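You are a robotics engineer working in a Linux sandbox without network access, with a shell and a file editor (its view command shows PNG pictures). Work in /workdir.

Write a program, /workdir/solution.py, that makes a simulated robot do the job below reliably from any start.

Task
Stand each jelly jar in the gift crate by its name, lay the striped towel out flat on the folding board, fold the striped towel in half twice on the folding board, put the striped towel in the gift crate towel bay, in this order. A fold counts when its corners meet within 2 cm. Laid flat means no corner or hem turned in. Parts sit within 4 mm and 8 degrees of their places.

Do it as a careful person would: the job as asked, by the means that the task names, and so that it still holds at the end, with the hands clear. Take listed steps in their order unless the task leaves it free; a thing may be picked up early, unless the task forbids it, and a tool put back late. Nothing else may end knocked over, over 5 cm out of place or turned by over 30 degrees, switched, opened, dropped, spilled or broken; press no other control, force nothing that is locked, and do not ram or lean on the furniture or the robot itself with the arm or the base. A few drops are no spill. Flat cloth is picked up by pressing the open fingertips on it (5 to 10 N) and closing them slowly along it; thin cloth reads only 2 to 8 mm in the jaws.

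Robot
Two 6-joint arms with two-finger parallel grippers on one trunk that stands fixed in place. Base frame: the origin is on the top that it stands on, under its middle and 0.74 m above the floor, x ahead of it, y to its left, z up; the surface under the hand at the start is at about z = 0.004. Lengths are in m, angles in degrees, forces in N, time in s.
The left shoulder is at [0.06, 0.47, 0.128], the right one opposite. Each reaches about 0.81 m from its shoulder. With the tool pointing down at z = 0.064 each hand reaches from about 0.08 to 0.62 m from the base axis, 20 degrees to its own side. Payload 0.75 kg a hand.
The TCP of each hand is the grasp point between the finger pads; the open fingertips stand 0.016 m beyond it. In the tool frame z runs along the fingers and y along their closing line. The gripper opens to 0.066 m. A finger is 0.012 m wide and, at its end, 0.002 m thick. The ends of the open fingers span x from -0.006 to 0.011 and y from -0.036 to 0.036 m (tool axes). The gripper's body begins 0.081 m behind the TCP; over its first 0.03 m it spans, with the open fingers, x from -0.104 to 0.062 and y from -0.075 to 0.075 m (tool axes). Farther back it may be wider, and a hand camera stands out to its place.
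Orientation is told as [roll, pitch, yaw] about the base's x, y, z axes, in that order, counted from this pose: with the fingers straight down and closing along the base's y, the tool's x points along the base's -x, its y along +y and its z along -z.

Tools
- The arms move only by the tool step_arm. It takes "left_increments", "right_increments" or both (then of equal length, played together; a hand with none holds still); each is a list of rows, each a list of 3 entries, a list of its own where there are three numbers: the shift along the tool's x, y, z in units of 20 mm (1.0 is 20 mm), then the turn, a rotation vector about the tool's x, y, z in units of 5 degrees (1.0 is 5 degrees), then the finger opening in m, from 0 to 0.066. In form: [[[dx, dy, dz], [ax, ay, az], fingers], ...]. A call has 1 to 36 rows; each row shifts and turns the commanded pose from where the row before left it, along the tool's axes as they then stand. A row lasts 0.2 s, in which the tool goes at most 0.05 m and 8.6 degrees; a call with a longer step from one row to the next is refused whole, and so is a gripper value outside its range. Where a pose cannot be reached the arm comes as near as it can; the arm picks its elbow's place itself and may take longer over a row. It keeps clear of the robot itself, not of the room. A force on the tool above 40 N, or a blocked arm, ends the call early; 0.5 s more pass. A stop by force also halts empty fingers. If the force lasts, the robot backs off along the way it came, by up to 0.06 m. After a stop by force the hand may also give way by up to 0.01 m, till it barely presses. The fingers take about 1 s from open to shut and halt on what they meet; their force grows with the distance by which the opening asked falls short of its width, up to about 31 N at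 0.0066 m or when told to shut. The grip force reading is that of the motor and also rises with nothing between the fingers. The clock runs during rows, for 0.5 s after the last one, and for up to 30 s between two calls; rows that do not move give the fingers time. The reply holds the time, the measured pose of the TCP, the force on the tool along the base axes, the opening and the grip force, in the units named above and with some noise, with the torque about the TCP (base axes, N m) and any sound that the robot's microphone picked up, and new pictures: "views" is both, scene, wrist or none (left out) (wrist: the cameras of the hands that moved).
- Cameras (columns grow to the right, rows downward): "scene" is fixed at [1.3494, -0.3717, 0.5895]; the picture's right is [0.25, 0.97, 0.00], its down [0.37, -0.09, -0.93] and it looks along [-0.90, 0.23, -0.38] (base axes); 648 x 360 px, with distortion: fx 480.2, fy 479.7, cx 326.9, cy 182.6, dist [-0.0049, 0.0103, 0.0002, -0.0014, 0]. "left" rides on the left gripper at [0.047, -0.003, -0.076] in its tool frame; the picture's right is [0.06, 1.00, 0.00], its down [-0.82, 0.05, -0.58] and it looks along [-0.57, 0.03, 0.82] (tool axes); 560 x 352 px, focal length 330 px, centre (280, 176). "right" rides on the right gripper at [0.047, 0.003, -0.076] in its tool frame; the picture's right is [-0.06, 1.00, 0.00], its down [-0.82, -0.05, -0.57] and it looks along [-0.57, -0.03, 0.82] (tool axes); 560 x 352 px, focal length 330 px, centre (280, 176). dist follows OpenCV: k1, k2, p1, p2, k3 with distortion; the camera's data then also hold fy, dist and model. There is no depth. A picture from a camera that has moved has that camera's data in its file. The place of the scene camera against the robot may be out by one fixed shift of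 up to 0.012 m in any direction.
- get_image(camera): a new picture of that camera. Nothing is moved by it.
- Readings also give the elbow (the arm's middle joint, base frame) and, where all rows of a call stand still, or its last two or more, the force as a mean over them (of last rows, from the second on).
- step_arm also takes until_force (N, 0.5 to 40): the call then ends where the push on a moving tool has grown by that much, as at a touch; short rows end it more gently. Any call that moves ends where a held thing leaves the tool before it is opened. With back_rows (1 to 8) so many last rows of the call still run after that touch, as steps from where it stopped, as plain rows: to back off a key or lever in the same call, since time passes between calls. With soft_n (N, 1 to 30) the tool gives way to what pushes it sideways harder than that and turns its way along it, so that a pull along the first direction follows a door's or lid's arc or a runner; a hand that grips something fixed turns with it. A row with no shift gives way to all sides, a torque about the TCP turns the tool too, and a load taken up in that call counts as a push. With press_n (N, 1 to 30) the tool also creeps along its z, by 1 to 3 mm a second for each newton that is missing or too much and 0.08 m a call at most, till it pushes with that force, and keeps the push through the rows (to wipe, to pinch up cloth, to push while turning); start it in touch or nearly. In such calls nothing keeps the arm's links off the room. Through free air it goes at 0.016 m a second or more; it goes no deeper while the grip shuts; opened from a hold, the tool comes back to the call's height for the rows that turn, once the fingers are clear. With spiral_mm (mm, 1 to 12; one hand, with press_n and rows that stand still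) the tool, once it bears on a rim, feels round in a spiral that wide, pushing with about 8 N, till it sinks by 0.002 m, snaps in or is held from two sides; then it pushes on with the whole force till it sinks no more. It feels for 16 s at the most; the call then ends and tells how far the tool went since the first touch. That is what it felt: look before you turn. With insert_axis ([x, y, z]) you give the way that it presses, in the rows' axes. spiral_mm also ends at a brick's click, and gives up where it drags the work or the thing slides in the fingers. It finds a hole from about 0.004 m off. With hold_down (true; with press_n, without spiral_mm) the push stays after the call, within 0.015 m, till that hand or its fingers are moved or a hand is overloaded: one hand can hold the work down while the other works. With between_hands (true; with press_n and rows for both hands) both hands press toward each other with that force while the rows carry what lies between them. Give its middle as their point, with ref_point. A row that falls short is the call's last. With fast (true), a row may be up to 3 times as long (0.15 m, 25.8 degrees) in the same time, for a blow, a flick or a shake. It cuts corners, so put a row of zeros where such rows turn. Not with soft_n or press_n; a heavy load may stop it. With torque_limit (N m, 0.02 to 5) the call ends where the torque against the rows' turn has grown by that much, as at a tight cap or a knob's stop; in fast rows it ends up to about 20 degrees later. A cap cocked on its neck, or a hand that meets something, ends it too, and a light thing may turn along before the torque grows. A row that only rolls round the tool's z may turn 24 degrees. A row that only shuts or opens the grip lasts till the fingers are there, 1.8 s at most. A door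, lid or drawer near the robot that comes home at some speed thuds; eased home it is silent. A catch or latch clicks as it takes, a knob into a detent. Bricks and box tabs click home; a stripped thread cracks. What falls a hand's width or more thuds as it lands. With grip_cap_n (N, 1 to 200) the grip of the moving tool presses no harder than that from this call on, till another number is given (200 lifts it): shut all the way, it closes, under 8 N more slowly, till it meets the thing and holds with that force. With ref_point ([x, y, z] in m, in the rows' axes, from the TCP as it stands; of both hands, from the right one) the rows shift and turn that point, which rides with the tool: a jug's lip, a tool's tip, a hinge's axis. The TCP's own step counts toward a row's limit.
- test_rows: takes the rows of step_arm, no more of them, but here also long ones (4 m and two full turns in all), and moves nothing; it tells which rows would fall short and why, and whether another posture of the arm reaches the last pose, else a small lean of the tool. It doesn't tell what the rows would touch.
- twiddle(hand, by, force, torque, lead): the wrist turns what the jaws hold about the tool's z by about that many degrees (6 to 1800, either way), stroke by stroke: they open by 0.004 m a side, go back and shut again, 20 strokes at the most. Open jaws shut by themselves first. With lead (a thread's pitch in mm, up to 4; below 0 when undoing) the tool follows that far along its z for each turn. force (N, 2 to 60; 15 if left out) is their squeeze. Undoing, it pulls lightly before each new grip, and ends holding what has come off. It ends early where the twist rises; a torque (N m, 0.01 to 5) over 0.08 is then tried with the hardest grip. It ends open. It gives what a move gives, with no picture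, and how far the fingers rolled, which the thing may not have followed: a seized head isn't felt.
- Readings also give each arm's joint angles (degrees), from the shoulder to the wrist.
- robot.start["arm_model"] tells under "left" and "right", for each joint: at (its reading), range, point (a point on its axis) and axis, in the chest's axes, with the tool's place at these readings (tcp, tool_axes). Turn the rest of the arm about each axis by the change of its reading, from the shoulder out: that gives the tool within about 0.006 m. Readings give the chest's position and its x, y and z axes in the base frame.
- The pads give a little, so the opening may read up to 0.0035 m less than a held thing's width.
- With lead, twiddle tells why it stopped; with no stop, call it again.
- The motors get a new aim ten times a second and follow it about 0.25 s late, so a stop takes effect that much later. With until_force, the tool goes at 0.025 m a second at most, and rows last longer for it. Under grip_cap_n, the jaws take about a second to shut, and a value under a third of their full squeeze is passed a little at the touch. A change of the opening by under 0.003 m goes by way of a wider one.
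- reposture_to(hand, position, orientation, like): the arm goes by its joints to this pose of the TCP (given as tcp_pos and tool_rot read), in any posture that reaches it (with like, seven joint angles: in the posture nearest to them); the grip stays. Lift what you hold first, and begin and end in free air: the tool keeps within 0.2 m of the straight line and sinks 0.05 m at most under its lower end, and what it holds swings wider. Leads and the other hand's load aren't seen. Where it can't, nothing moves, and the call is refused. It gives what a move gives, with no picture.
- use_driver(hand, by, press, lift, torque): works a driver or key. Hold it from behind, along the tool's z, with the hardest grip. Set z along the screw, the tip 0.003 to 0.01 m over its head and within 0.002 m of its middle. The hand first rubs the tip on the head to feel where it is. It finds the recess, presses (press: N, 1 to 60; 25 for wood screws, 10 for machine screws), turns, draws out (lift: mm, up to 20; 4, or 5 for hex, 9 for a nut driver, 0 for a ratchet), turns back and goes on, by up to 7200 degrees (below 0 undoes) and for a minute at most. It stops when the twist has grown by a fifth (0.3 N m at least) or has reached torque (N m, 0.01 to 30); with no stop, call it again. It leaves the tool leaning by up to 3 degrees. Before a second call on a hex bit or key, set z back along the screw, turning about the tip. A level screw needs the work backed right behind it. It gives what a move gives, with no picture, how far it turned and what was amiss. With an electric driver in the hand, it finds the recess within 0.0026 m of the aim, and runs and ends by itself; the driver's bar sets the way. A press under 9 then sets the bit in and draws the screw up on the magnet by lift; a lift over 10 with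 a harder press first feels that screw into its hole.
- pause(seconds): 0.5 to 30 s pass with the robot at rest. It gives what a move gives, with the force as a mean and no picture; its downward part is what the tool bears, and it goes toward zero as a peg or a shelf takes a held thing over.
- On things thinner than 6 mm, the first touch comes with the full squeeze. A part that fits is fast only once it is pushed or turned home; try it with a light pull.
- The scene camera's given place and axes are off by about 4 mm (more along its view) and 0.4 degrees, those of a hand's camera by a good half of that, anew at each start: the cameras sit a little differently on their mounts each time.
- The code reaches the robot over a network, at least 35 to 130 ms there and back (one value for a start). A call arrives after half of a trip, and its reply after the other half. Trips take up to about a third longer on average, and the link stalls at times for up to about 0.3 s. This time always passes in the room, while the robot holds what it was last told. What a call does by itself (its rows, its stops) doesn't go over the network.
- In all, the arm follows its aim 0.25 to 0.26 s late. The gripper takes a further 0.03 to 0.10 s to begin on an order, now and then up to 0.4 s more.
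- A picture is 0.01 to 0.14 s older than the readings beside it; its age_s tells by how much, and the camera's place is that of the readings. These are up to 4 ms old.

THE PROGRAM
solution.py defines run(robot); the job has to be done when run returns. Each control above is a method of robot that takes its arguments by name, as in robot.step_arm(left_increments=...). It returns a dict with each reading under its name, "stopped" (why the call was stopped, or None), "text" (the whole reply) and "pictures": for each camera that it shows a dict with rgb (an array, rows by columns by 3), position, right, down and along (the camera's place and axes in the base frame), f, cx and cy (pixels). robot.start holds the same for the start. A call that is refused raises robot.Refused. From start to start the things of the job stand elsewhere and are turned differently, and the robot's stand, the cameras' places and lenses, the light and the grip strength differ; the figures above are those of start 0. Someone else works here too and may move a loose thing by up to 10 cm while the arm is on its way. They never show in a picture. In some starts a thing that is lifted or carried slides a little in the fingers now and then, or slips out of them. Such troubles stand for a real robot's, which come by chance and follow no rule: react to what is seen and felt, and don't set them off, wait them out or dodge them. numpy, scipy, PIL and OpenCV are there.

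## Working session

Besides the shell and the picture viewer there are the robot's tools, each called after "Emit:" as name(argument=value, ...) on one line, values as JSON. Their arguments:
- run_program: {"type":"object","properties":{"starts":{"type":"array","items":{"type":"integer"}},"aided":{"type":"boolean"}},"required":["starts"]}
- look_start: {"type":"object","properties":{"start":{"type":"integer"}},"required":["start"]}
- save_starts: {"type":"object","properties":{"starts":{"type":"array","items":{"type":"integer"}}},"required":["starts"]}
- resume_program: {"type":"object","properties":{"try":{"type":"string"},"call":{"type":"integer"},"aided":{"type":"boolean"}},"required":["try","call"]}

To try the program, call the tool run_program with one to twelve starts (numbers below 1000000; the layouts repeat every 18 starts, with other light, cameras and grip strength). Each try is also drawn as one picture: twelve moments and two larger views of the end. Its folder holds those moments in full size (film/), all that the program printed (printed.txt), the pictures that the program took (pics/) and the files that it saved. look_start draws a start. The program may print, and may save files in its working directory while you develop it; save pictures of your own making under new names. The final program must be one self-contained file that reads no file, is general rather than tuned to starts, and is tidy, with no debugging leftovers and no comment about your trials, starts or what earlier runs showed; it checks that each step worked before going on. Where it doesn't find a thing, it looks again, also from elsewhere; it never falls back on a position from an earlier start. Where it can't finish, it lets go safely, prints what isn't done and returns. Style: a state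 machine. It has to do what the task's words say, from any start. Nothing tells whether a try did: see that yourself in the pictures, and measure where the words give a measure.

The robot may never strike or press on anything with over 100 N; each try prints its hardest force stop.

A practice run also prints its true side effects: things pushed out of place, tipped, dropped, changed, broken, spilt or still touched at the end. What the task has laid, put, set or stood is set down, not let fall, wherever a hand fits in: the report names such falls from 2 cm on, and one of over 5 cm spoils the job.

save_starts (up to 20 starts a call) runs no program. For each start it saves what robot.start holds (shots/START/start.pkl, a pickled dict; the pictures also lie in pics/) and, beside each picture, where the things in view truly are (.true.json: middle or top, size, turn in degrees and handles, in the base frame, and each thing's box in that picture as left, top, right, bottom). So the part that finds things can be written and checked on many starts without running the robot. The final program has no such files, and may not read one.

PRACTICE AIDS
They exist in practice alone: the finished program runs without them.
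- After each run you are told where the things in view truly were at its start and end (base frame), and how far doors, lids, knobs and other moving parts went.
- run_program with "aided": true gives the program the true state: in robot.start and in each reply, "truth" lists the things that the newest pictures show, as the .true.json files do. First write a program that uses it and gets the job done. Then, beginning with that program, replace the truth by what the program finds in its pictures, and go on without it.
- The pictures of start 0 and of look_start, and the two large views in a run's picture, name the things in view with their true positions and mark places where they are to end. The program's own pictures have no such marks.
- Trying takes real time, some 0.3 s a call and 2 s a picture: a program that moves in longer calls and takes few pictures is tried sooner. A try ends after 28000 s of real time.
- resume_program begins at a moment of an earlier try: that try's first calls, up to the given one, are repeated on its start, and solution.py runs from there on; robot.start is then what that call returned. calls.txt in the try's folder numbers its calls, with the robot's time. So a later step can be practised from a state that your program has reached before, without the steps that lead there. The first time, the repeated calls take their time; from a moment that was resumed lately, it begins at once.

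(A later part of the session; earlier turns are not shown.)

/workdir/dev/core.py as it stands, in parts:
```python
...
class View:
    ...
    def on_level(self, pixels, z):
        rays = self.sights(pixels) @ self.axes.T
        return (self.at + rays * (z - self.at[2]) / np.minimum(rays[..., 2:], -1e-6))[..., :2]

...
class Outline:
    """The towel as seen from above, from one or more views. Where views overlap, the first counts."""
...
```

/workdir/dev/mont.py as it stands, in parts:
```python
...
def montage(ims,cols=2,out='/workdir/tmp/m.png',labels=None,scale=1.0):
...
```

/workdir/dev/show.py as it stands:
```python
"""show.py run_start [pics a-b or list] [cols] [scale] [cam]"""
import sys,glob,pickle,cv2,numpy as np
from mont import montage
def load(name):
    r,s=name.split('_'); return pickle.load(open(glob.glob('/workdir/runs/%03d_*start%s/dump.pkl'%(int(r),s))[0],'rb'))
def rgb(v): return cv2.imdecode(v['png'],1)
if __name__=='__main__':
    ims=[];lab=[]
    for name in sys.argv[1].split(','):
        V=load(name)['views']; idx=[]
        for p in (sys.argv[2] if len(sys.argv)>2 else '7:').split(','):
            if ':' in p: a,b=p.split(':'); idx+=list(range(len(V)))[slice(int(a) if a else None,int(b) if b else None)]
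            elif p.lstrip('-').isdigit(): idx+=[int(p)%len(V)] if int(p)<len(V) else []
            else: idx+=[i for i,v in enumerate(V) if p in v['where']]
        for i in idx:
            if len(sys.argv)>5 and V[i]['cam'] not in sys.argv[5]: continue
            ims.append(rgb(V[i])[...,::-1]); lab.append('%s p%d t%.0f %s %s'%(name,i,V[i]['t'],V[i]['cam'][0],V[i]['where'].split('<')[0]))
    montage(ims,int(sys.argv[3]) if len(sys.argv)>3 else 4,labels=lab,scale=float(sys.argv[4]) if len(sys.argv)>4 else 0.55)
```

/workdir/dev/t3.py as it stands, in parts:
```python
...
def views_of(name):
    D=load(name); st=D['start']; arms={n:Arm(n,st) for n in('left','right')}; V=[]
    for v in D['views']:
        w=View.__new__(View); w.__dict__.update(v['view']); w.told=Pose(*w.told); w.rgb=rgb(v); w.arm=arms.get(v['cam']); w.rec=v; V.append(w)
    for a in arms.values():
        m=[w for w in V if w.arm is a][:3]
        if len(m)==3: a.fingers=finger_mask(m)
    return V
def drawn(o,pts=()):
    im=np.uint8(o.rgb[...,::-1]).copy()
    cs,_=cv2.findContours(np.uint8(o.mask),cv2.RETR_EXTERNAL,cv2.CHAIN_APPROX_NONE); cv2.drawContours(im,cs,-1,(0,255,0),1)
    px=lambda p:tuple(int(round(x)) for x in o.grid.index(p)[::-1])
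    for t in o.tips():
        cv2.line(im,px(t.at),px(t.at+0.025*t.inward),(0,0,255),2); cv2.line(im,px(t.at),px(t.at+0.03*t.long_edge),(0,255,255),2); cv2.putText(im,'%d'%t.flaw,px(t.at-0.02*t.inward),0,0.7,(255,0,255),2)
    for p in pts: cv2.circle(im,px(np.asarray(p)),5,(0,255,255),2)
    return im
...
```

Emit:
run_program(starts=[0,1,2,3,4,5,6,7,8,9,10,12], aided=true)

```text
start 0: the program ran to its end; ended at 318 s after 163 calls; force stops 0; side effects: none; picture: runs/009_start0/film.png
truly, at the start (base frame, m): cherry jelly jar middle [0.158, 0.366, 0.032], turned 126.0 degrees; peach jelly jar middle [0.076, 0.221, 0.032], turned 45.0 degrees; grape jelly jar middle [0.002, 0.319, 0.032], turned 115.0 degrees; mint jelly jar middle [0.161, 0.205, 0.032], turned 68.0 degrees; striped towel middle [0.313, -0.366, 0.02], its own corners [[0.209, -0.391, 0.017], [0.257, -0.363, 0.001], [0.318, -0.275, 0.009], [0.277, -0.421, 0.001]], 23% lying open; folding board top [0.31, -0.095, 0.004], turned 90.0 degrees; gift crate towel bay top [0.345, 0.242, 0.006], turned 90.0 degrees; gift crate middle [0.345, 0.29, 0.021], turned 90.0 degrees
truly, at the end (base frame, m): cherry jelly jar middle [0.158, 0.366, 0.032], turned 126.0 degrees; peach jelly jar middle [0.076, 0.221, 0.032], turned 45.0 degrees; grape jelly jar middle [0.002, 0.319, 0.032], turned 115.0 degrees; mint jelly jar middle [0.161, 0.205, 0.032], turned 68.0 degrees; striped towel middle [0.282, -0.122, 0.011], its own corners [[0.328, -0.33, 0.001], [0.223, -0.212, 0.022], [0.28, 0.105, 0.013], [0.28, -0.077, 0.005]], 43% lying open; folding board top [0.31, -0.095, 0.004], turned 90.0 degrees; gift crate towel bay top [0.345, 0.242, 0.006], turned 90.0 degrees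; gift crate middle [0.345, 0.29, 0.021], turned 90.0 degrees

start 1: the program ran to its end; ended at 221 s after 130 calls; force stops 0; side effects: none; picture: runs/009_start1/film.png
truly, at the start (base frame, m): cherry jelly jar middle [0.156, 0.361, 0.032], turned -122.0 degrees; peach jelly jar middle [0.065, 0.113, 0.032], turned 1.0 degrees; grape jelly jar middle [0.068, 0.33, 0.032], turned -34.0 degrees; mint jelly jar middle [0.078, 0.176, 0.032], turned 83.0 degrees; striped towel middle [0.429, -0.373, 0.018], its own corners [[0.314, -0.39, 0.015], [0.369, -0.368, 0.001], [0.492, -0.298, 0.001], [0.475, -0.414, 0.045]], 26% lying open; folding board top [0.31, -0.095, 0.004], turned 90.0 degrees; gift crate towel bay top [0.345, 0.242, 0.006], turned 90.0 degrees; gift crate middle [0.345, 0.29, 0.021], turned 90.0 degrees
truly, at the end (base frame, m): cherry jelly jar middle [0.156, 0.361, 0.032], turned -122.0 degrees; peach jelly jar middle [0.065, 0.113, 0.032], turned 1.0 degrees; grape jelly jar middle [0.068, 0.33, 0.032], turned -34.0 degrees; mint jelly jar middle [0.078, 0.176, 0.032], turned 83.0 degrees; striped towel middle [0.267, -0.092, 0.011], its own corners [[0.222, -0.304, 0.008], [0.421, -0.158, 0.005], [0.242, 0.061, 0.005], [0.337, -0.072, 0.006]], 53% lying open; folding board top [0.31, -0.095, 0.004], turned 90.0 degrees; gift crate towel bay top [0.345, 0.242, 0.006], turned 90.0 degrees; gift crate middle [0.345, 0.29, 0.021], turned 90.0 degrees

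start 2: the program ran to its end; ended at 243 s after 150 calls; force stops 0; side effects: none; picture: runs/009_start2/film.png
truly, at the start (base frame, m): cherry jelly jar middle [0.16, 0.224, 0.032], turned 153.0 degrees; peach jelly jar middle [0.153, 0.114, 0.032], turned -76.0 degrees; grape jelly jar middle [0.217, 0.399, 0.032], turned -114.0 degrees; mint jelly jar middle [0.085, 0.084, 0.032], turned 101.0 degrees; striped towel middle [0.349, -0.545, 0.017], its own corners [[0.235, -0.59, 0.01], [0.293, -0.526, 0.001], [0.381, -0.439, 0.001], [0.393, -0.586, 0.041]], 30% lying open; folding board top [0.31, -0.195, 0.004], turned 90.0 degrees; gift crate towel bay top [0.345, 0.142, 0.006], turned 90.0 degrees; gift crate middle [0.345, 0.19, 0.021], turned 90.0 degrees
truly, at the end (base frame, m): cherry jelly jar middle [0.16, 0.224, 0.032], turned 153.0 degrees; peach jelly jar middle [0.153, 0.114, 0.032], turned -76.0 degrees; grape jelly jar middle [0.217, 0.399, 0.032], turned -114.0 degrees; mint jelly jar middle [0.085, 0.084, 0.032], turned 101.0 degrees; striped towel middle [0.294, -0.214, 0.008], its own corners [[0.238, -0.432, 0.015], [0.416, -0.301, 0.005], [0.261, 0.006, 0.006], [0.408, -0.142, 0.007]], 56% lying open; folding board top [0.31, -0.195, 0.004], turned 90.0 degrees; gift crate towel bay top [0.345, 0.142, 0.006], turned 90.0 degrees; gift crate middle [0.345, 0.19, 0.021], turned 90.0 degrees

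start 3: the program ran to its end; ended at 225 s after 131 calls; force stops 0; side effects: none; picture: runs/009_start3/film.png
truly, at the start (base frame, m): cherry jelly jar middle [0.149, 0.227, 0.032], turned 176.0 degrees; peach jelly jar middle [0.031, 0.119, 0.032], turned 179.0 degrees; grape jelly jar middle [0.039, 0.273, 0.032], turned 152.0 degrees; mint jelly jar middle [0.108, 0.044, 0.032], turned -102.0 degrees; striped towel middle [0.331, -0.417, 0.018], its own corners [[0.224, -0.436, 0.021], [0.273, -0.385, 0.001], [0.388, -0.351, 0.001], [0.367, -0.468, 0.042]], 26% lying open; folding board top [0.31, -0.145, 0.004], turned 90.0 degrees; gift crate towel bay top [0.345, 0.192, 0.006], turned 90.0 degrees; gift crate middle [0.345, 0.24, 0.021], turned 90.0 degrees
truly, at the end (base frame, m): cherry jelly jar middle [0.149, 0.227, 0.032], turned 176.0 degrees; peach jelly jar middle [0.031, 0.119, 0.032], turned 179.0 degrees; grape jelly jar middle [0.039, 0.273, 0.032], turned 152.0 degrees; mint jelly jar middle [0.108, 0.044, 0.032], turned -102.0 degrees; striped towel middle [0.28, -0.15, 0.008], its own corners [[0.231, -0.374, 0.011], [0.407, -0.215, 0.005], [0.207, 0.066, 0.004], [0.358, -0.081, 0.006]], 58% lying open; folding board top [0.31, -0.145, 0.004], turned 90.0 degrees; gift crate towel bay top [0.345, 0.192, 0.006], turned 90.0 degrees; gift crate middle [0.345, 0.24, 0.021], turned 90.0 degrees

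start 4: the program ran to its end; ended at 137 s after 56 calls; force stops 0; side effects: none; picture: runs/009_start4/film.png
truly, at the start (base frame, m): cherry jelly jar middle [0.167, 0.317, 0.032], turned 14.0 degrees; peach jelly jar middle [0.077, 0.075, 0.032], turned 22.0 degrees; grape jelly jar middle [0.284, 0.449, 0.032], turned -174.0 degrees; mint jelly jar middle [0.152, 0.177, 0.032], turned -70.0 degrees; striped towel middle [0.357, -0.492, 0.019], its own corners [[0.241, -0.507, 0.004], [0.3, -0.461, 0.001], [0.442, -0.417, 0.001], [0.325, -0.533, 0.007]], 24% lying open; folding board top [0.31, -0.145, 0.004], turned 90.0 degrees; gift crate towel bay top [0.345, 0.192, 0.006], turned 90.0 degrees; gift crate middle [0.345, 0.24, 0.021], turned 90.0 degrees
truly, at the end (base frame, m): cherry jelly jar middle [0.167, 0.317, 0.032], turned 14.0 degrees; peach jelly jar middle [0.077, 0.075, 0.032], turned 22.0 degrees; grape jelly jar middle [0.284, 0.449, 0.032], turned -174.0 degrees; mint jelly jar middle [0.152, 0.177, 0.032], turned -70.0 degrees; striped towel middle [0.271, -0.127, 0.018], its own corners [[0.366, -0.215, 0.005], [0.297, -0.284, 0.008], [0.196, -0.205, 0.014], [0.307, -0.019, 0.005]], 39% lying open; folding board top [0.31, -0.145, 0.004], turned 90.0 degrees; gift crate towel bay top [0.345, 0.192, 0.006], turned 90.0 degrees; gift crate middle [0.345, 0.24, 0.021], turned 90.0 degrees

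start 5: the program ran to its end; ended at 223 s after 129 calls; force stops 0; side effects: none; picture: runs/009_start5/film.png
truly, at the start (base frame, m): cherry jelly jar middle [0.167, 0.081, 0.032], turned -29.0 degrees; peach jelly jar middle [0.063, -0.129, 0.032], turned -46.0 degrees; grape jelly jar middle [0.127, 0.276, 0.032], turned 72.0 degrees; mint jelly jar middle [0.085, 0.074, 0.032], turned 36.0 degrees; striped towel middle [0.307, -0.465, 0.023], its own corners [[0.215, -0.511, 0.003], [0.257, -0.456, 0.003], [0.384, -0.395, 0.007], [0.27, -0.48, 0.046]], 21% lying open; folding board top [0.31, -0.195, 0.004], turned 90.0 degrees; gift crate towel bay top [0.345, 0.142, 0.006], turned 90.0 degrees; gift crate middle [0.345, 0.19, 0.021], turned 90.0 degrees
truly, at the end (base frame, m): cherry jelly jar middle [0.167, 0.081, 0.032], turned -29.0 degrees; peach jelly jar middle [0.063, -0.129, 0.032], turned -46.0 degrees; grape jelly jar middle [0.127, 0.276, 0.032], turned 72.0 degrees; mint jelly jar middle [0.085, 0.074, 0.032], turned 36.0 degrees; striped towel middle [0.295, -0.199, 0.016], its own corners [[0.249, -0.114, 0.005], [0.278, -0.011, 0.005], [0.28, -0.22, 0.005], [0.277, -0.36, 0.031]], 41% lying open; folding board top [0.31, -0.195, 0.004], turned 90.0 degrees; gift crate towel bay top [0.345, 0.142, 0.006], turned 90.0 degrees; gift crate middle [0.345, 0.19, 0.021], turned 90.0 degrees

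start 6: the program ran to its end; ended at 230 s after 110 calls; force stops 0; side effects: none; picture: runs/009_start6/film.png
truly, at the start (base frame, m): cherry jelly jar middle [0.002, 0.207, 0.032], turned 1.0 degrees; peach jelly jar middle [0.006, -0.094, 0.032], turned -90.0 degrees; grape jelly jar middle [0.071, 0.326, 0.032], turned -125.0 degrees; mint jelly jar middle [-0.002, 0.106, 0.032], turned 110.0 degrees; striped towel middle [0.358, -0.448, 0.02], its own corners [[0.266, -0.511, 0.003], [0.271, -0.437, 0.011], [0.416, -0.343, 0.005], [0.338, -0.448, 0.035]], 22% lying open; folding board top [0.26, -0.195, 0.004], turned 90.0 degrees; gift crate towel bay top [0.295, 0.142, 0.006], turned 90.0 degrees; gift crate middle [0.295, 0.19, 0.021], turned 90.0 degrees
truly, at the end (base frame, m): cherry jelly jar middle [0.002, 0.207, 0.032], turned 1.0 degrees; peach jelly jar middle [0.006, -0.094, 0.032], turned -90.0 degrees; grape jelly jar middle [0.071, 0.326, 0.032], turned -125.0 degrees; mint jelly jar middle [-0.002, 0.106, 0.032], turned 110.0 degrees; striped towel middle [0.233, -0.209, 0.018], its own corners [[0.229, -0.155, 0.005], [0.219, -0.005, 0.017], [0.233, -0.203, 0.005], [0.216, -0.391, 0.012]], 40% lying open; folding board top [0.26, -0.195, 0.004], turned 90.0 degrees; gift crate towel bay top [0.295, 0.142, 0.006], turned 90.0 degrees; gift crate middle [0.295, 0.19, 0.021], turned 90.0 degrees

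start 7: the program ran to its end; ended at 260 s after 126 calls; force stops 0; side effects: none; picture: runs/009_start7/film.png
truly, at the start (base frame, m): cherry jelly jar middle [0.06, 0.251, 0.032], turned 95.0 degrees; peach jelly jar middle [0.053, 0.175, 0.032], turned -159.0 degrees; grape jelly jar middle [0.224, 0.447, 0.032], turned 153.0 degrees; mint jelly jar middle [0.103, 0.047, 0.032], turned 24.0 degrees; striped towel middle [0.4, -0.412, 0.02], its own corners [[0.287, -0.41, 0.011], [0.337, -0.403, 0.001], [0.423, -0.338, 0.009], [0.361, -0.43, 0.012]], 22% lying open; folding board top [0.31, -0.145, 0.004], turned 90.0 degrees; gift crate towel bay top [0.345, 0.192, 0.006], turned 90.0 degrees; gift crate middle [0.345, 0.24, 0.021], turned 90.0 degrees
truly, at the end (base frame, m): cherry jelly jar middle [0.06, 0.251, 0.032], turned 95.0 degrees; peach jelly jar middle [0.053, 0.175, 0.032], turned -159.0 degrees; grape jelly jar middle [0.224, 0.447, 0.032], turned 153.0 degrees; mint jelly jar middle [0.103, 0.047, 0.032], turned 24.0 degrees; striped towel middle [0.321, -0.014, 0.014], its own corners [[0.363, 0.018, 0.011], [0.21, 0.062, 0.036], [0.355, -0.073, 0.005], [0.282, -0.158, 0.005]], 41% lying open; folding board top [0.31, -0.145, 0.004], turned 90.0 degrees; gift crate towel bay top [0.345, 0.192, 0.006], turned 90.0 degrees; gift crate middle [0.345, 0.24, 0.021], turned 90.0 degrees

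start 8: the program ran to its end; ended at 199 s after 100 calls; force stops 0; side effects: none; picture: runs/009_start8/film.png
truly, at the start (base frame, m): cherry jelly jar middle [0.014, 0.234, 0.032], turned -66.0 degrees; peach jelly jar middle [0.077, 0.089, 0.032], turned -103.0 degrees; grape jelly jar middle [0.157, 0.259, 0.032], turned 92.0 degrees; mint jelly jar middle [-0.001, 0.126, 0.032], turned -129.0 degrees; striped towel middle [0.361, -0.423, 0.02], its own corners [[0.265, -0.479, 0.013], [0.282, -0.412, 0.006], [0.388, -0.308, 0.005], [0.32, -0.461, 0.047]], 22% lying open; folding board top [0.31, -0.145, 0.004], turned 90.0 degrees; gift crate towel bay top [0.345, 0.192, 0.006], turned 90.0 degrees; gift crate middle [0.345, 0.24, 0.021], turned 90.0 degrees
truly, at the end (base frame, m): cherry jelly jar middle [0.014, 0.234, 0.032], turned -66.0 degrees; peach jelly jar middle [0.077, 0.089, 0.032], turned -103.0 degrees; grape jelly jar middle [0.157, 0.259, 0.032], turned 92.0 degrees; mint jelly jar middle [-0.001, 0.126, 0.032], turned -129.0 degrees; striped towel middle [0.306, -0.112, 0.012], its own corners [[0.274, -0.162, 0.011], [0.457, -0.241, 0.005], [0.185, -0.197, 0.005], [0.311, 0.012, 0.022]], 47% lying open; folding board top [0.31, -0.145, 0.004], turned 90.0 degrees; gift crate towel bay top [0.345, 0.192, 0.006], turned 90.0 degrees; gift crate middle [0.345, 0.24, 0.021], turned 90.0 degrees

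start 9: the program ran to its end; ended at 219 s after 110 calls; force stops 0; side effects: none; picture: runs/009_start9/film.png
truly, at the start (base frame, m): cherry jelly jar middle [0.047, 0.101, 0.032], turned -165.0 degrees; peach jelly jar middle [0.095, -0.012, 0.032], turned 97.0 degrees; grape jelly jar middle [0.023, 0.236, 0.032], turned -84.0 degrees; mint jelly jar middle [0.135, 0.153, 0.032], turned -49.0 degrees; striped towel middle [0.383, -0.441, 0.019], its own corners [[0.288, -0.491, 0.005], [0.297, -0.42, 0.009], [0.428, -0.351, 0.001], [0.362, -0.478, 0.027]], 23% lying open; folding board top [0.31, -0.145, 0.004], turned 90.0 degrees; gift crate towel bay top [0.345, 0.192, 0.006], turned 90.0 degrees; gift crate middle [0.345, 0.24, 0.021], turned 90.0 degrees
truly, at the end (base frame, m): cherry jelly jar middle [0.047, 0.101, 0.032], turned -165.0 degrees; peach jelly jar middle [0.095, -0.012, 0.032], turned 97.0 degrees; grape jelly jar middle [0.023, 0.236, 0.032], turned -84.0 degrees; mint jelly jar middle [0.135, 0.153, 0.032], turned -49.0 degrees; striped towel middle [0.308, -0.167, 0.012], its own corners [[0.303, -0.276, 0.005], [0.42, -0.337, 0.005], [0.179, -0.124, 0.019], [0.309, -0.031, 0.024]], 51% lying open; folding board top [0.31, -0.145, 0.004], turned 90.0 degrees; gift crate towel bay top [0.345, 0.192, 0.006], turned 90.0 degrees; gift crate middle [0.345, 0.24, 0.021], turned 90.0 degrees

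start 10: the program ran to its end; ended at 289 s after 157 calls; force stops 0; side effects: none; picture: runs/009_start10/film.png
truly, at the start (base frame, m): cherry jelly jar middle [-0.005, 0.184, 0.032], turned 110.0 degrees; peach jelly jar middle [0.067, 0.079, 0.032], turned -6.0 degrees; grape jelly jar middle [0.142, 0.261, 0.032], turned -78.0 degrees; mint jelly jar middle [0.136, 0.155, 0.032], turned -167.0 degrees; striped towel middle [0.373, -0.465, 0.02], its own corners [[0.278, -0.529, 0.017], [0.306, -0.462, 0.001], [0.388, -0.368, 0.001], [0.352, -0.523, 0.032]], 25% lying open; folding board top [0.31, -0.145, 0.004], turned 90.0 degrees; gift crate towel bay top [0.345, 0.192, 0.006], turned 90.0 degrees; gift crate middle [0.345, 0.24, 0.021], turned 90.0 degrees
truly, at the end (base frame, m): cherry jelly jar middle [-0.005, 0.184, 0.032], turned 110.0 degrees; peach jelly jar middle [0.067, 0.079, 0.032], turned -6.0 degrees; grape jelly jar middle [0.142, 0.261, 0.032], turned -78.0 degrees; mint jelly jar middle [0.136, 0.155, 0.032], turned -167.0 degrees; striped towel middle [0.277, -0.166, 0.013], its own corners [[0.335, -0.358, 0.022], [0.287, -0.239, 0.005], [0.25, 0.054, 0.005], [0.25, -0.133, 0.007]], 41% lying open; folding board top [0.31, -0.145, 0.004], turned 90.0 degrees; gift crate towel bay top [0.345, 0.192, 0.006], turned 90.0 degrees; gift crate middle [0.345, 0.24, 0.021], turned 90.0 degrees

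start 12: the program ran to its end; ended at 240 s after 116 calls; force stops 0; side effects: none; picture: runs/009_start12/film.png
truly, at the start (base frame, m): cherry jelly jar middle [-0.005, 0.258, 0.032], turned 72.0 degrees; peach jelly jar middle [0.08, 0.143, 0.032], turned -74.0 degrees; grape jelly jar middle [0.248, 0.533, 0.032], turned -174.0 degrees; mint jelly jar middle [0.142, 0.256, 0.032], turned 111.0 degrees; striped towel middle [0.352, -0.379, 0.019], its own corners [[0.297, -0.479, 0.011], [0.288, -0.414, 0.001], [0.342, -0.29, 0.001], [0.341, -0.42, 0.012]], 24% lying open; folding board top [0.31, -0.045, 0.004], turned 90.0 degrees; gift crate towel bay top [0.345, 0.292, 0.006], turned 90.0 degrees; gift crate middle [0.345, 0.34, 0.021], turned 90.0 degrees
truly, at the end (base frame, m): cherry jelly jar middle [-0.005, 0.258, 0.032], turned 72.0 degrees; peach jelly jar middle [0.08, 0.143, 0.032], turned -74.0 degrees; grape jelly jar middle [0.248, 0.533, 0.032], turned -174.0 degrees; mint jelly jar middle [0.142, 0.256, 0.032], turned 111.0 degrees; striped towel middle [0.288, -0.065, 0.012], its own corners [[0.29, -0.032, 0.007], [0.293, 0.133, 0.011], [0.312, -0.187, 0.005], [0.293, -0.271, 0.012]], 55% lying open; folding board top [0.31, -0.045, 0.004], turned 90.0 degrees; gift crate towel bay top [0.345, 0.292, 0.006], turned 90.0 degrees; gift crate middle [0.345, 0.34, 0.021], turned 90.0 degrees
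```

```bash
cd /workdir/dev; grep -h "real time" ../runs/009*/dbg.txt | tr '\n' ' '; cat > ov.py <<'E'
"""ov.py run starts [where] [cols] [scale] [half]: outlines of the views whose caller matches"""
from t3 import *
import core
run=sys.argv[1]; where=sys.argv[3] if len(sys.argv)>3 else 'overview'; cols=int(sys.argv[4]) if len(sys.argv)>4 else 8; sc=float(sys.argv[5]) if len(sys.argv)>5 else 0.4
half=float(sys.argv[6]) if len(sys.argv)>6 else 0.25
ims=[];lab=[]
for s in sys.argv[2].split(','):
    k=0
    for i,w in enumerate(views_of('%s_%s'%(run,s))):
        if any(x in w.rec['where'] for x in where.split(',')) and w.arm:
            t=w.rec['truth'].get('striped towel'); C=np.array(t['own_corners']) if t else []
            c=w.on_level([[280,176 if half>0.15 else 110]],0.006)[0]
            o=Outline([w],c,(half*0.85,half)); ims.append(drawn(o,C)); lab.append('%s p%d t%d'%(s,i,w.rec['t'])); k+=1
    while len(sys.argv[2].split(','))>1 and k%cols: ims.append(ims[-1]*0); lab.append(''); k+=1
montage(ims,cols,labels=lab,scale=sc)
E
python3 ov.py 9 0,1,2,3,4,5 'overview<run' 8 0.4
```

```text
real time 900 real time 532 real time 864 real time 497 real time 619 real time 546 real time 224 real time 535 real time 495 real time 607 real time 404 real time 455 
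```

View /workdir/tmp/m.png

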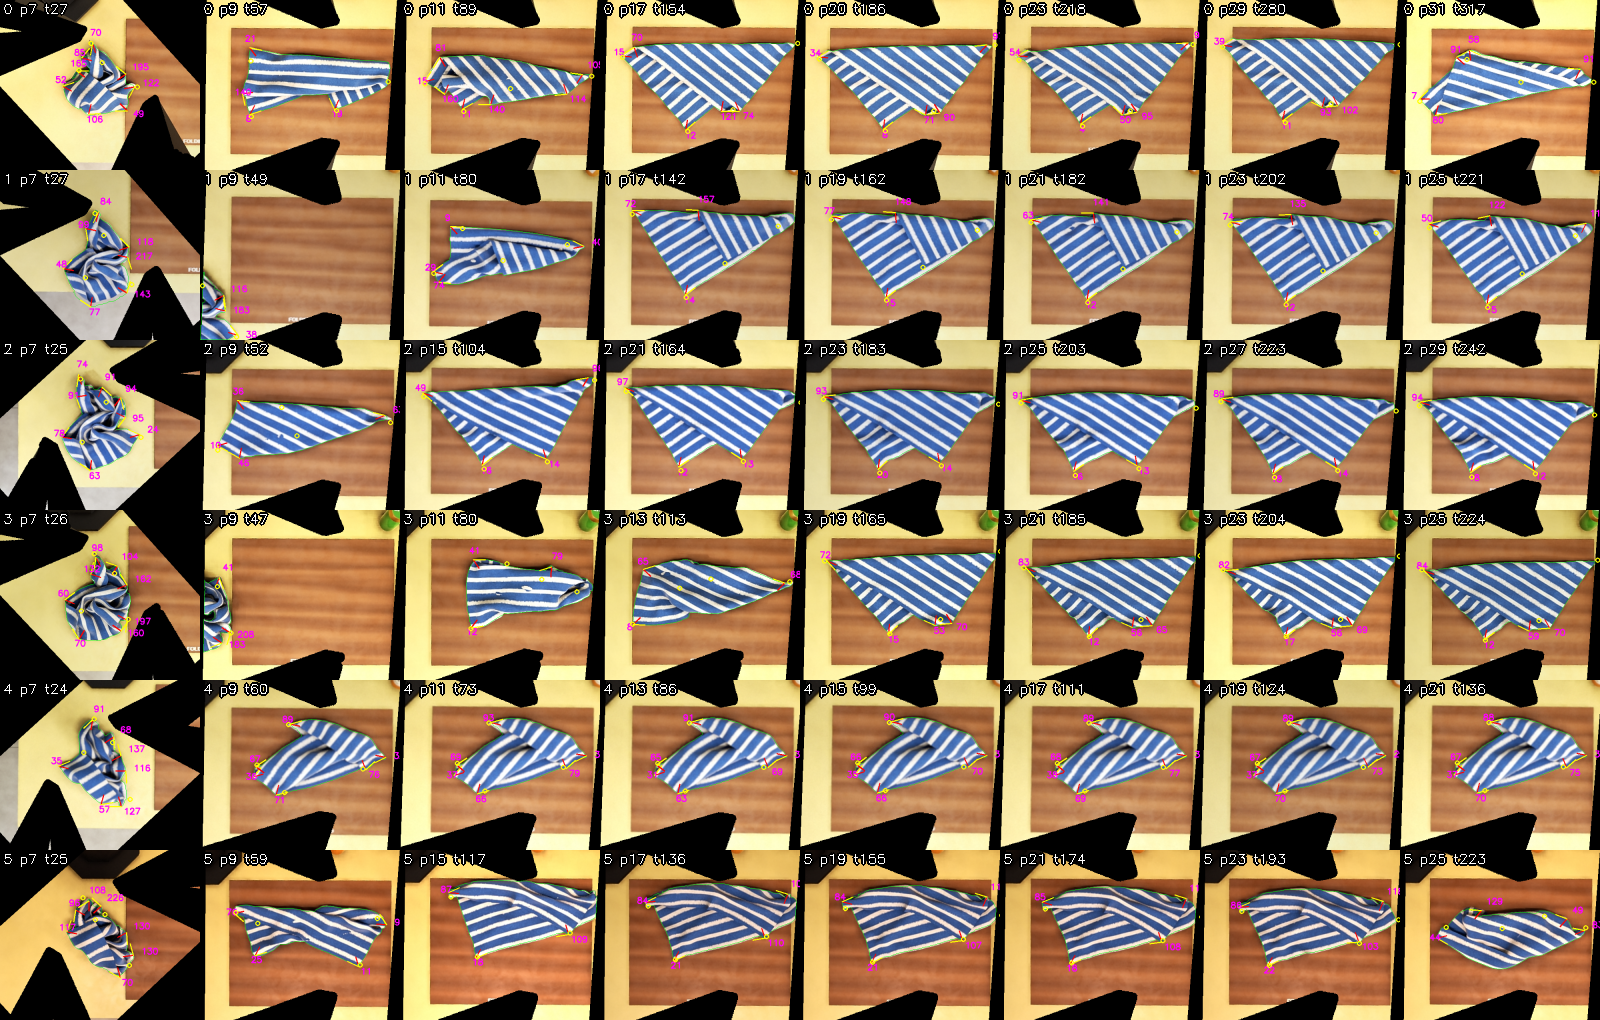

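```bash
cd /workdir/dev; cut -c1-250 ../runs/009_start2/dbg.txt | sed -n '30,85p'
```

```text
#28 t50 release<drag<handle  R3 [0.266, -0.0204, 0.0759] [-3.4, 0.4, -92.2] F[0.9, -0.7, -5.7] w0.0351 
#29 t52 travel<overview<run  R9 [0.3095, -0.2053, 0.3743] [-2.3, 36.8, -92.1] F[-0.8, 0.7, -5.4] w0.0659 
#30 t52 PIC9 right overview<run<run [[0.346, -0.435, 0.001], [0.239, -0.275, 0.007], [0.277, -0.003, 0.021], [0.31, -0.237, 0.009]] 0.44 0.026
SPAN 0.4257099992973187 0.038499 [(array([ 0.3358, -0.4363]), 10), (array([ 0.2227, -0.3857]), 38), (array([ 0.3661, -0.381 ]), 45), (array([ 0.2592, -0.0175]), 63)]
#31 t55 travel<close_look<take  L11 [0.2521, 0.0228, 0.1254] [-1.2, 0.3, -69.0] F[-5.9, 12.3, -3.4] w0.0659 
#32 t55 PIC10 left close_look<take<open_diagonal [[0.346, -0.435, 0.001], [0.239, -0.275, 0.007], [0.277, -0.003, 0.021], [0.31, -0.237, 0.009]] 0.44 0.026
#33 t58 travel<close_look<take  R9 [0.3237, -0.3737, 0.1258] [1.4, 2.9, -74.7] F[-0.1, 2.7, 3.9] w0.0659 
#34 t58 PIC11 right close_look<take<open_diagonal [[0.346, -0.435, 0.001], [0.239, -0.275, 0.007], [0.277, -0.003, 0.021], [0.31, -0.237, 0.009]] 0.44 0.026
#35 t60 pinch<take<open_diagonal  L6 [0.2799, -0.0446, 0.0502] [-0.9, -0.8, -105.6] F[-0.6, -1.7, 3.8] w0.0351 R6 [0.3338, -0.4057, 0.0414] [1.5, 2.2, -75.6] F[0.8, 2.7, 4.4] w0.0355 
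#36 t61 settle<pinch<take  L1 [0.277, -0.0437, 0.0422] [-1.4, -0.7, -106.0] F[0.3, -0.4, 2.8] w0.0351 R1 [0.3353, -0.4071, 0.04] [1.9, 1.9, -75.9] F[-0.2, -1.5, 2.0] w0.0355 
#37 t61 settle<pinch<take  R1 [0.3349, -0.4069, 0.0401] [1.8, 2.0, -75.7] F[-1.6, 1.2, -1.7] w0.0355 
#38 t62 pinch<take<open_diagonal  L2 [0.2759, -0.0433, 0.0281] [-1.5, -0.5, -106.1] F[0.4, -1.7, 2.7] w0.0351 R2 [0.3396, -0.4063, 0.0315] [2.7, 2.0, -75.7] F[0.8, 2.3, 4.1] w0.0355 
#39 t64 pinch<take<open_diagonal {'press_n': 7} L5 [0.2763, -0.0437, 0.0238] [-1.4, -0.7, -106.2] F[4.8, -7.9, 13.1] w0.0355 R5 [0.3422, -0.4055, 0.0215] [3.3, 2.0, -75.7] F[-4.1, 0.4, 16.8] w0.0347 
#40 t68 pinch<take<open_diagonal {'press_n': 7} L8 [0.2713, -0.0438, 0.0236] [-1.7, -0.7, -106.7] F[1.7, -3.5, 11.0] w0.0105 R8 [0.3425, -0.4071, 0.022] [3.2, 1.9, -76.1] F[0.4, -0.6, 11.7] w0.0023 
#41 t69 pinch<take<open_diagonal  L2 [0.2698, -0.0403, 0.0327] [-2.8, 0.6, -106.0] F[-1.5, 3.6, -4.3] w0.0097 R2 [0.3336, -0.4081, 0.0407] [0.3, 2.3, -75.9] F[0.2, 0.4, -6.3] w0.0023 
#42 t73 carry<open_diagonal<handle  L19 [0.2175, -0.0188, 0.0253] [-1.1, -0.1, -90.3] F[6.4, -12.1, 3.1] w0.0101 R19 [0.2043, -0.3778, 0.0315] [0.0, 2.8, -92.7] F[7.3, 1.2, -1.5] w0.0023 
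#43 t73 PIC12 scene open_diagonal<handle<run [[0.192, -0.404, 0.015], [0.388, -0.271, 0.005], [0.203, 0.006, 0.032], [0.382, -0.114, 0.007]] 0.52 0.033
#44 t75 release<open_diagonal<handle  R4 [0.2033, -0.3779, 0.0305] [-0.2, 2.8, -92.8] F[5.2, 2.1, 0.7] w0.0355 
#45 t76 release<open_diagonal<handle  R3 [0.1976, -0.3785, 0.0868] [-0.9, 2.8, -92.4] F[-1.5, -0.1, -4.0] w0.0355 
#46 t78 travel<overview<open_diagonal  R8 [0.312, -0.2623, 0.3163] [-0.6, 37.7, -90.6] F[-7.2, -1.0, -5.7] w0.0659 
#47 t78 PIC13 right overview<open_diagonal<handle [[0.203, -0.412, 0.028], [0.388, -0.271, 0.005], [0.203, 0.006, 0.033], [0.381, -0.114, 0.007]] 0.53 0.033
#48 t82 travel<close_look<take  R12 [0.3304, -0.2574, 0.1237] [3.5, 1.4, -14.0] F[1.5, -0.1, 4.5] w0.0659 
#49 t82 PIC14 right close_look<take<open_diagonal [[0.203, -0.412, 0.028], [0.388, -0.271, 0.005], [0.203, 0.007, 0.033], [0.381, -0.114, 0.007]] 0.53 0.033
#50 t83 pinch<take<open_diagonal  R3 [0.3612, -0.2608, 0.0412] [3.0, 0.9, -12.8] F[0.5, 1.4, 3.6] w0.0347 
#51 t84 settle<pinch<take  R1 [0.361, -0.2626, 0.0378] [3.0, 0.5, -12.8] F[4.0, 3.8, 1.3] w0.0347 
#52 t85 settle<pinch<take  R1 [0.3595, -0.2648, 0.0375] [2.3, 0.9, -12.7] F[3.2, 2.4, -4.5] w0.0347 
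#53 t86 pinch<take<open_diagonal  R2 [0.364, -0.2632, 0.0328] [3.3, -0.3, -12.8] F[2.2, 0.7, 3.3] w0.0347 
#54 t87 pinch<take<open_diagonal {'press_n': 7} R5 [0.3658, -0.2627, 0.0223] [3.5, -0.6, -12.9] F[-0.4, 0.0, 16.4] w0.0347 
#55 t91 pinch<take<open_diagonal {'press_n': 7} R8 [0.3671, -0.262, 0.0228] [3.9, -0.9, -13.3] F[2.6, 1.2, 10.1] w0.0 
#56 t92 pinch<take<open_diagonal  R2 [0.3589, -0.2668, 0.037] [1.2, 2.0, -13.0] F[-0.6, 1.3, -6.2] w0.0 
#57 t94 release<put_down<take  R4 [0.3591, -0.2662, 0.0379] [1.5, 1.9, -12.8] F[1.4, 2.4, -5.2] w0.0351 
#58 t95 release<put_down<take  R3 [0.359, -0.2651, 0.0977] [1.5, 2.3, -12.3] F[-0.2, 1.3, -6.7] w0.0351 
#59 t96 put_down<open_diagonal<handle  L1 [0.2119, -0.0159, 0.0241] [-1.4, 0.7, -90.6] F[-0.7, 1.4, -1.1] w0.0101 
#60 t97 release<put_down<open_diagonal  L4 [0.2116, -0.0154, 0.0243] [-1.5, 0.9, -90.6] F[-0.3, 0.6, -1.7] w0.0351 
#61 t98 release<put_down<open_diagonal  L3 [0.211, -0.0134, 0.0772] [-1.9, 1.9, -90.6] F[0.5, -0.1, -5.8] w0.0351 
#62 t101 park<run<run  L11 [0.293, 0.4018, 0.2546] [-2.6, 0.9, -31.2] F[-0.2, -0.9, -6.2] w0.0659 
#63 t104 travel<overview<run  R12 [0.3093, -0.2056, 0.3726] [-1.7, 37.1, -90.8] F[-2.1, 0.7, -6.0] w0.0659 
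#64 t104 PIC15 right overview<run<run [[0.215, -0.419, 0.015], [0.396, -0.268, 0.005], [0.174, 0.008, 0.005], [0.378, -0.11, 0.007]] 0.57 0.034
SPAN 0.4160208195002066 0.050112 [(array([ 0.3716, -0.1132]), 15), (array([ 0.3878, -0.2725]), 18), (array([ 0.2066, -0.4218]), 47), (array([ 0.1682, -0.0075]), 97)]
#65 t108 travel<close_look<take  L11 [0.1445, 0.0198, 0.1174] [-0.5, 1.7, -32.8] F[-1.4, 12.0, -1.8] w0.0659 
#66 t108 PIC16 left close_look<take<open_diagonal [[0.215, -0.419, 0.015], [0.396, -0.268, 0.005], [0.174, 0.008, 0.005], [0.378, -0.11, 0.007]] 0.57 0.034
#67 t113 travel<close_look<take  R23 [0.2019, -0.4461, 0.1242] [0.1, -3.1, 70.9] F[5.6, 2.2, 2.6] w0.0659 
#68 t113 PIC17 right close_look<take<open_diagonal [[0.215, -0.419, 0.015], [0.396, -0.268, 0.005], [0.174, 0.008, 0.005], [0.378, -0.11, 0.007]] 0.57 0.034
#69 t115 pinch<take<open_diagonal  L5 [0.1945, -0.015, 0.0416] [-1.3, 0.7, -58.6] F[-0.5, -0.9, 4.0] w0.0347 R5 [0.2248, -0.3842, 0.0425] [0.5, -2.8, 70.3] F[1.7, -1.2, 3.5] w0.0343 
#70 t116 settle<pinch<take  R1 [0.2242, -0.3802, 0.0414] [0.1, -2.9, 69.9] F[4.0, -0.2, 2.2] w0.0343 
#71 t116 settle<pinch<take  L1 [0.1939, -0.0142, 0.0404] [-1.3, 0.9, -59.1] F[0.0, -2.9, 2.3] w0.0347 
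#72 t117 pinch<take<open_diagonal  L2 [0.1947, -0.0155, 0.0274] [-1.4, 0.7, -59.1] F[0.3, -1.2, 3.2] w0.0347 R2 [0.2243, -0.3804, 0.0283] [-0.1, -3.0, 69.8] F[0.9, 0.3, 4.4] w0.0343 
#73 t119 pinch<take<open_diagonal {'press_n': 7} L5 [0.1946, -0.0171, 0.0248] [-1.6, 0.0, -59.0] F[-0.8, 0.8, 10.8] w0.0347 R5 [0.2258, -0.3795, 0.0223] [-0.3, -3.1, 69.9] F[-3.4, -3.5, 21.9] w0.0347 
#74 t122 pinch<take<open_diagonal {'press_n': 7} L8 [0.1929, -0.0185, 0.0247] [-1.7, -0.2, -59.4] F[0.4, -7.7, 10.7] w0.0121 R8 [0.2265, -0.3793, 0.021] [-0.5, -3.3, 69.9] F[-0.5, -1.0, 9.6] w0.0027 
#75 t124 pinch<take<open_diagonal  L2 [0.1924, -0.0134, 0.042] [-0.7, 2.8, -59.3] F[-2.6, 9.0, -2.0] w0.0023 R2 [0.2193, -0.3816, 0.0448] [1.3, -1.7, 70.2] F[-0.7, 0.9, -5.6] w0.0027 
#76 t129 carry<open_diagonal<handle  L21 [0.2153, -0.0121, 0.0248] [-1.7, 1.0, -90.5] F[5.4, -12.1, 3.8] w0.0023 R21 [0.2034, -0.3778, 0.0317] [0.1, -2.3, 86.9] F[8.0, 2.1, -0.7] w0.0027 
#77 t129 PIC18 scene open_diagonal<handle<run [[0.202, -0.416, 0.02], [0.391, -0.29, 0.005], [0.22, 0.02, 0.015], [0.378, -0.127, 0.007]] 0.56 0.031
#78 t131 release<open_diagonal<handle  R4 [0.2024, -0.3781, 0.0313] [0.2, -2.3, 86.8] F[4.8, 3.2, -1.6] w0.0347 
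#79 t132 release<open_diagonal<handle  R3 [0.1982, -0.3787, 0.088] [1.2, -2.2, 87.5] F[-0.7, 1.3, -5.0] w0.0347 
#80 t138 travel<overview<open_diagonal  R25 [0.3137, -0.2606, 0.3173] [-0.4, 37.4, -90.6] F[-7.1, -1.0, -6.7] w0.0655 
#81 t138 PIC19 right overview<open_diagonal<handle [[0.191, -0.416, 0.014], [0.392, -0.288, 0.005], [0.219, 0.02, 0.015], [0.376, -0.126, 0.007]] 0.58 0.027
```

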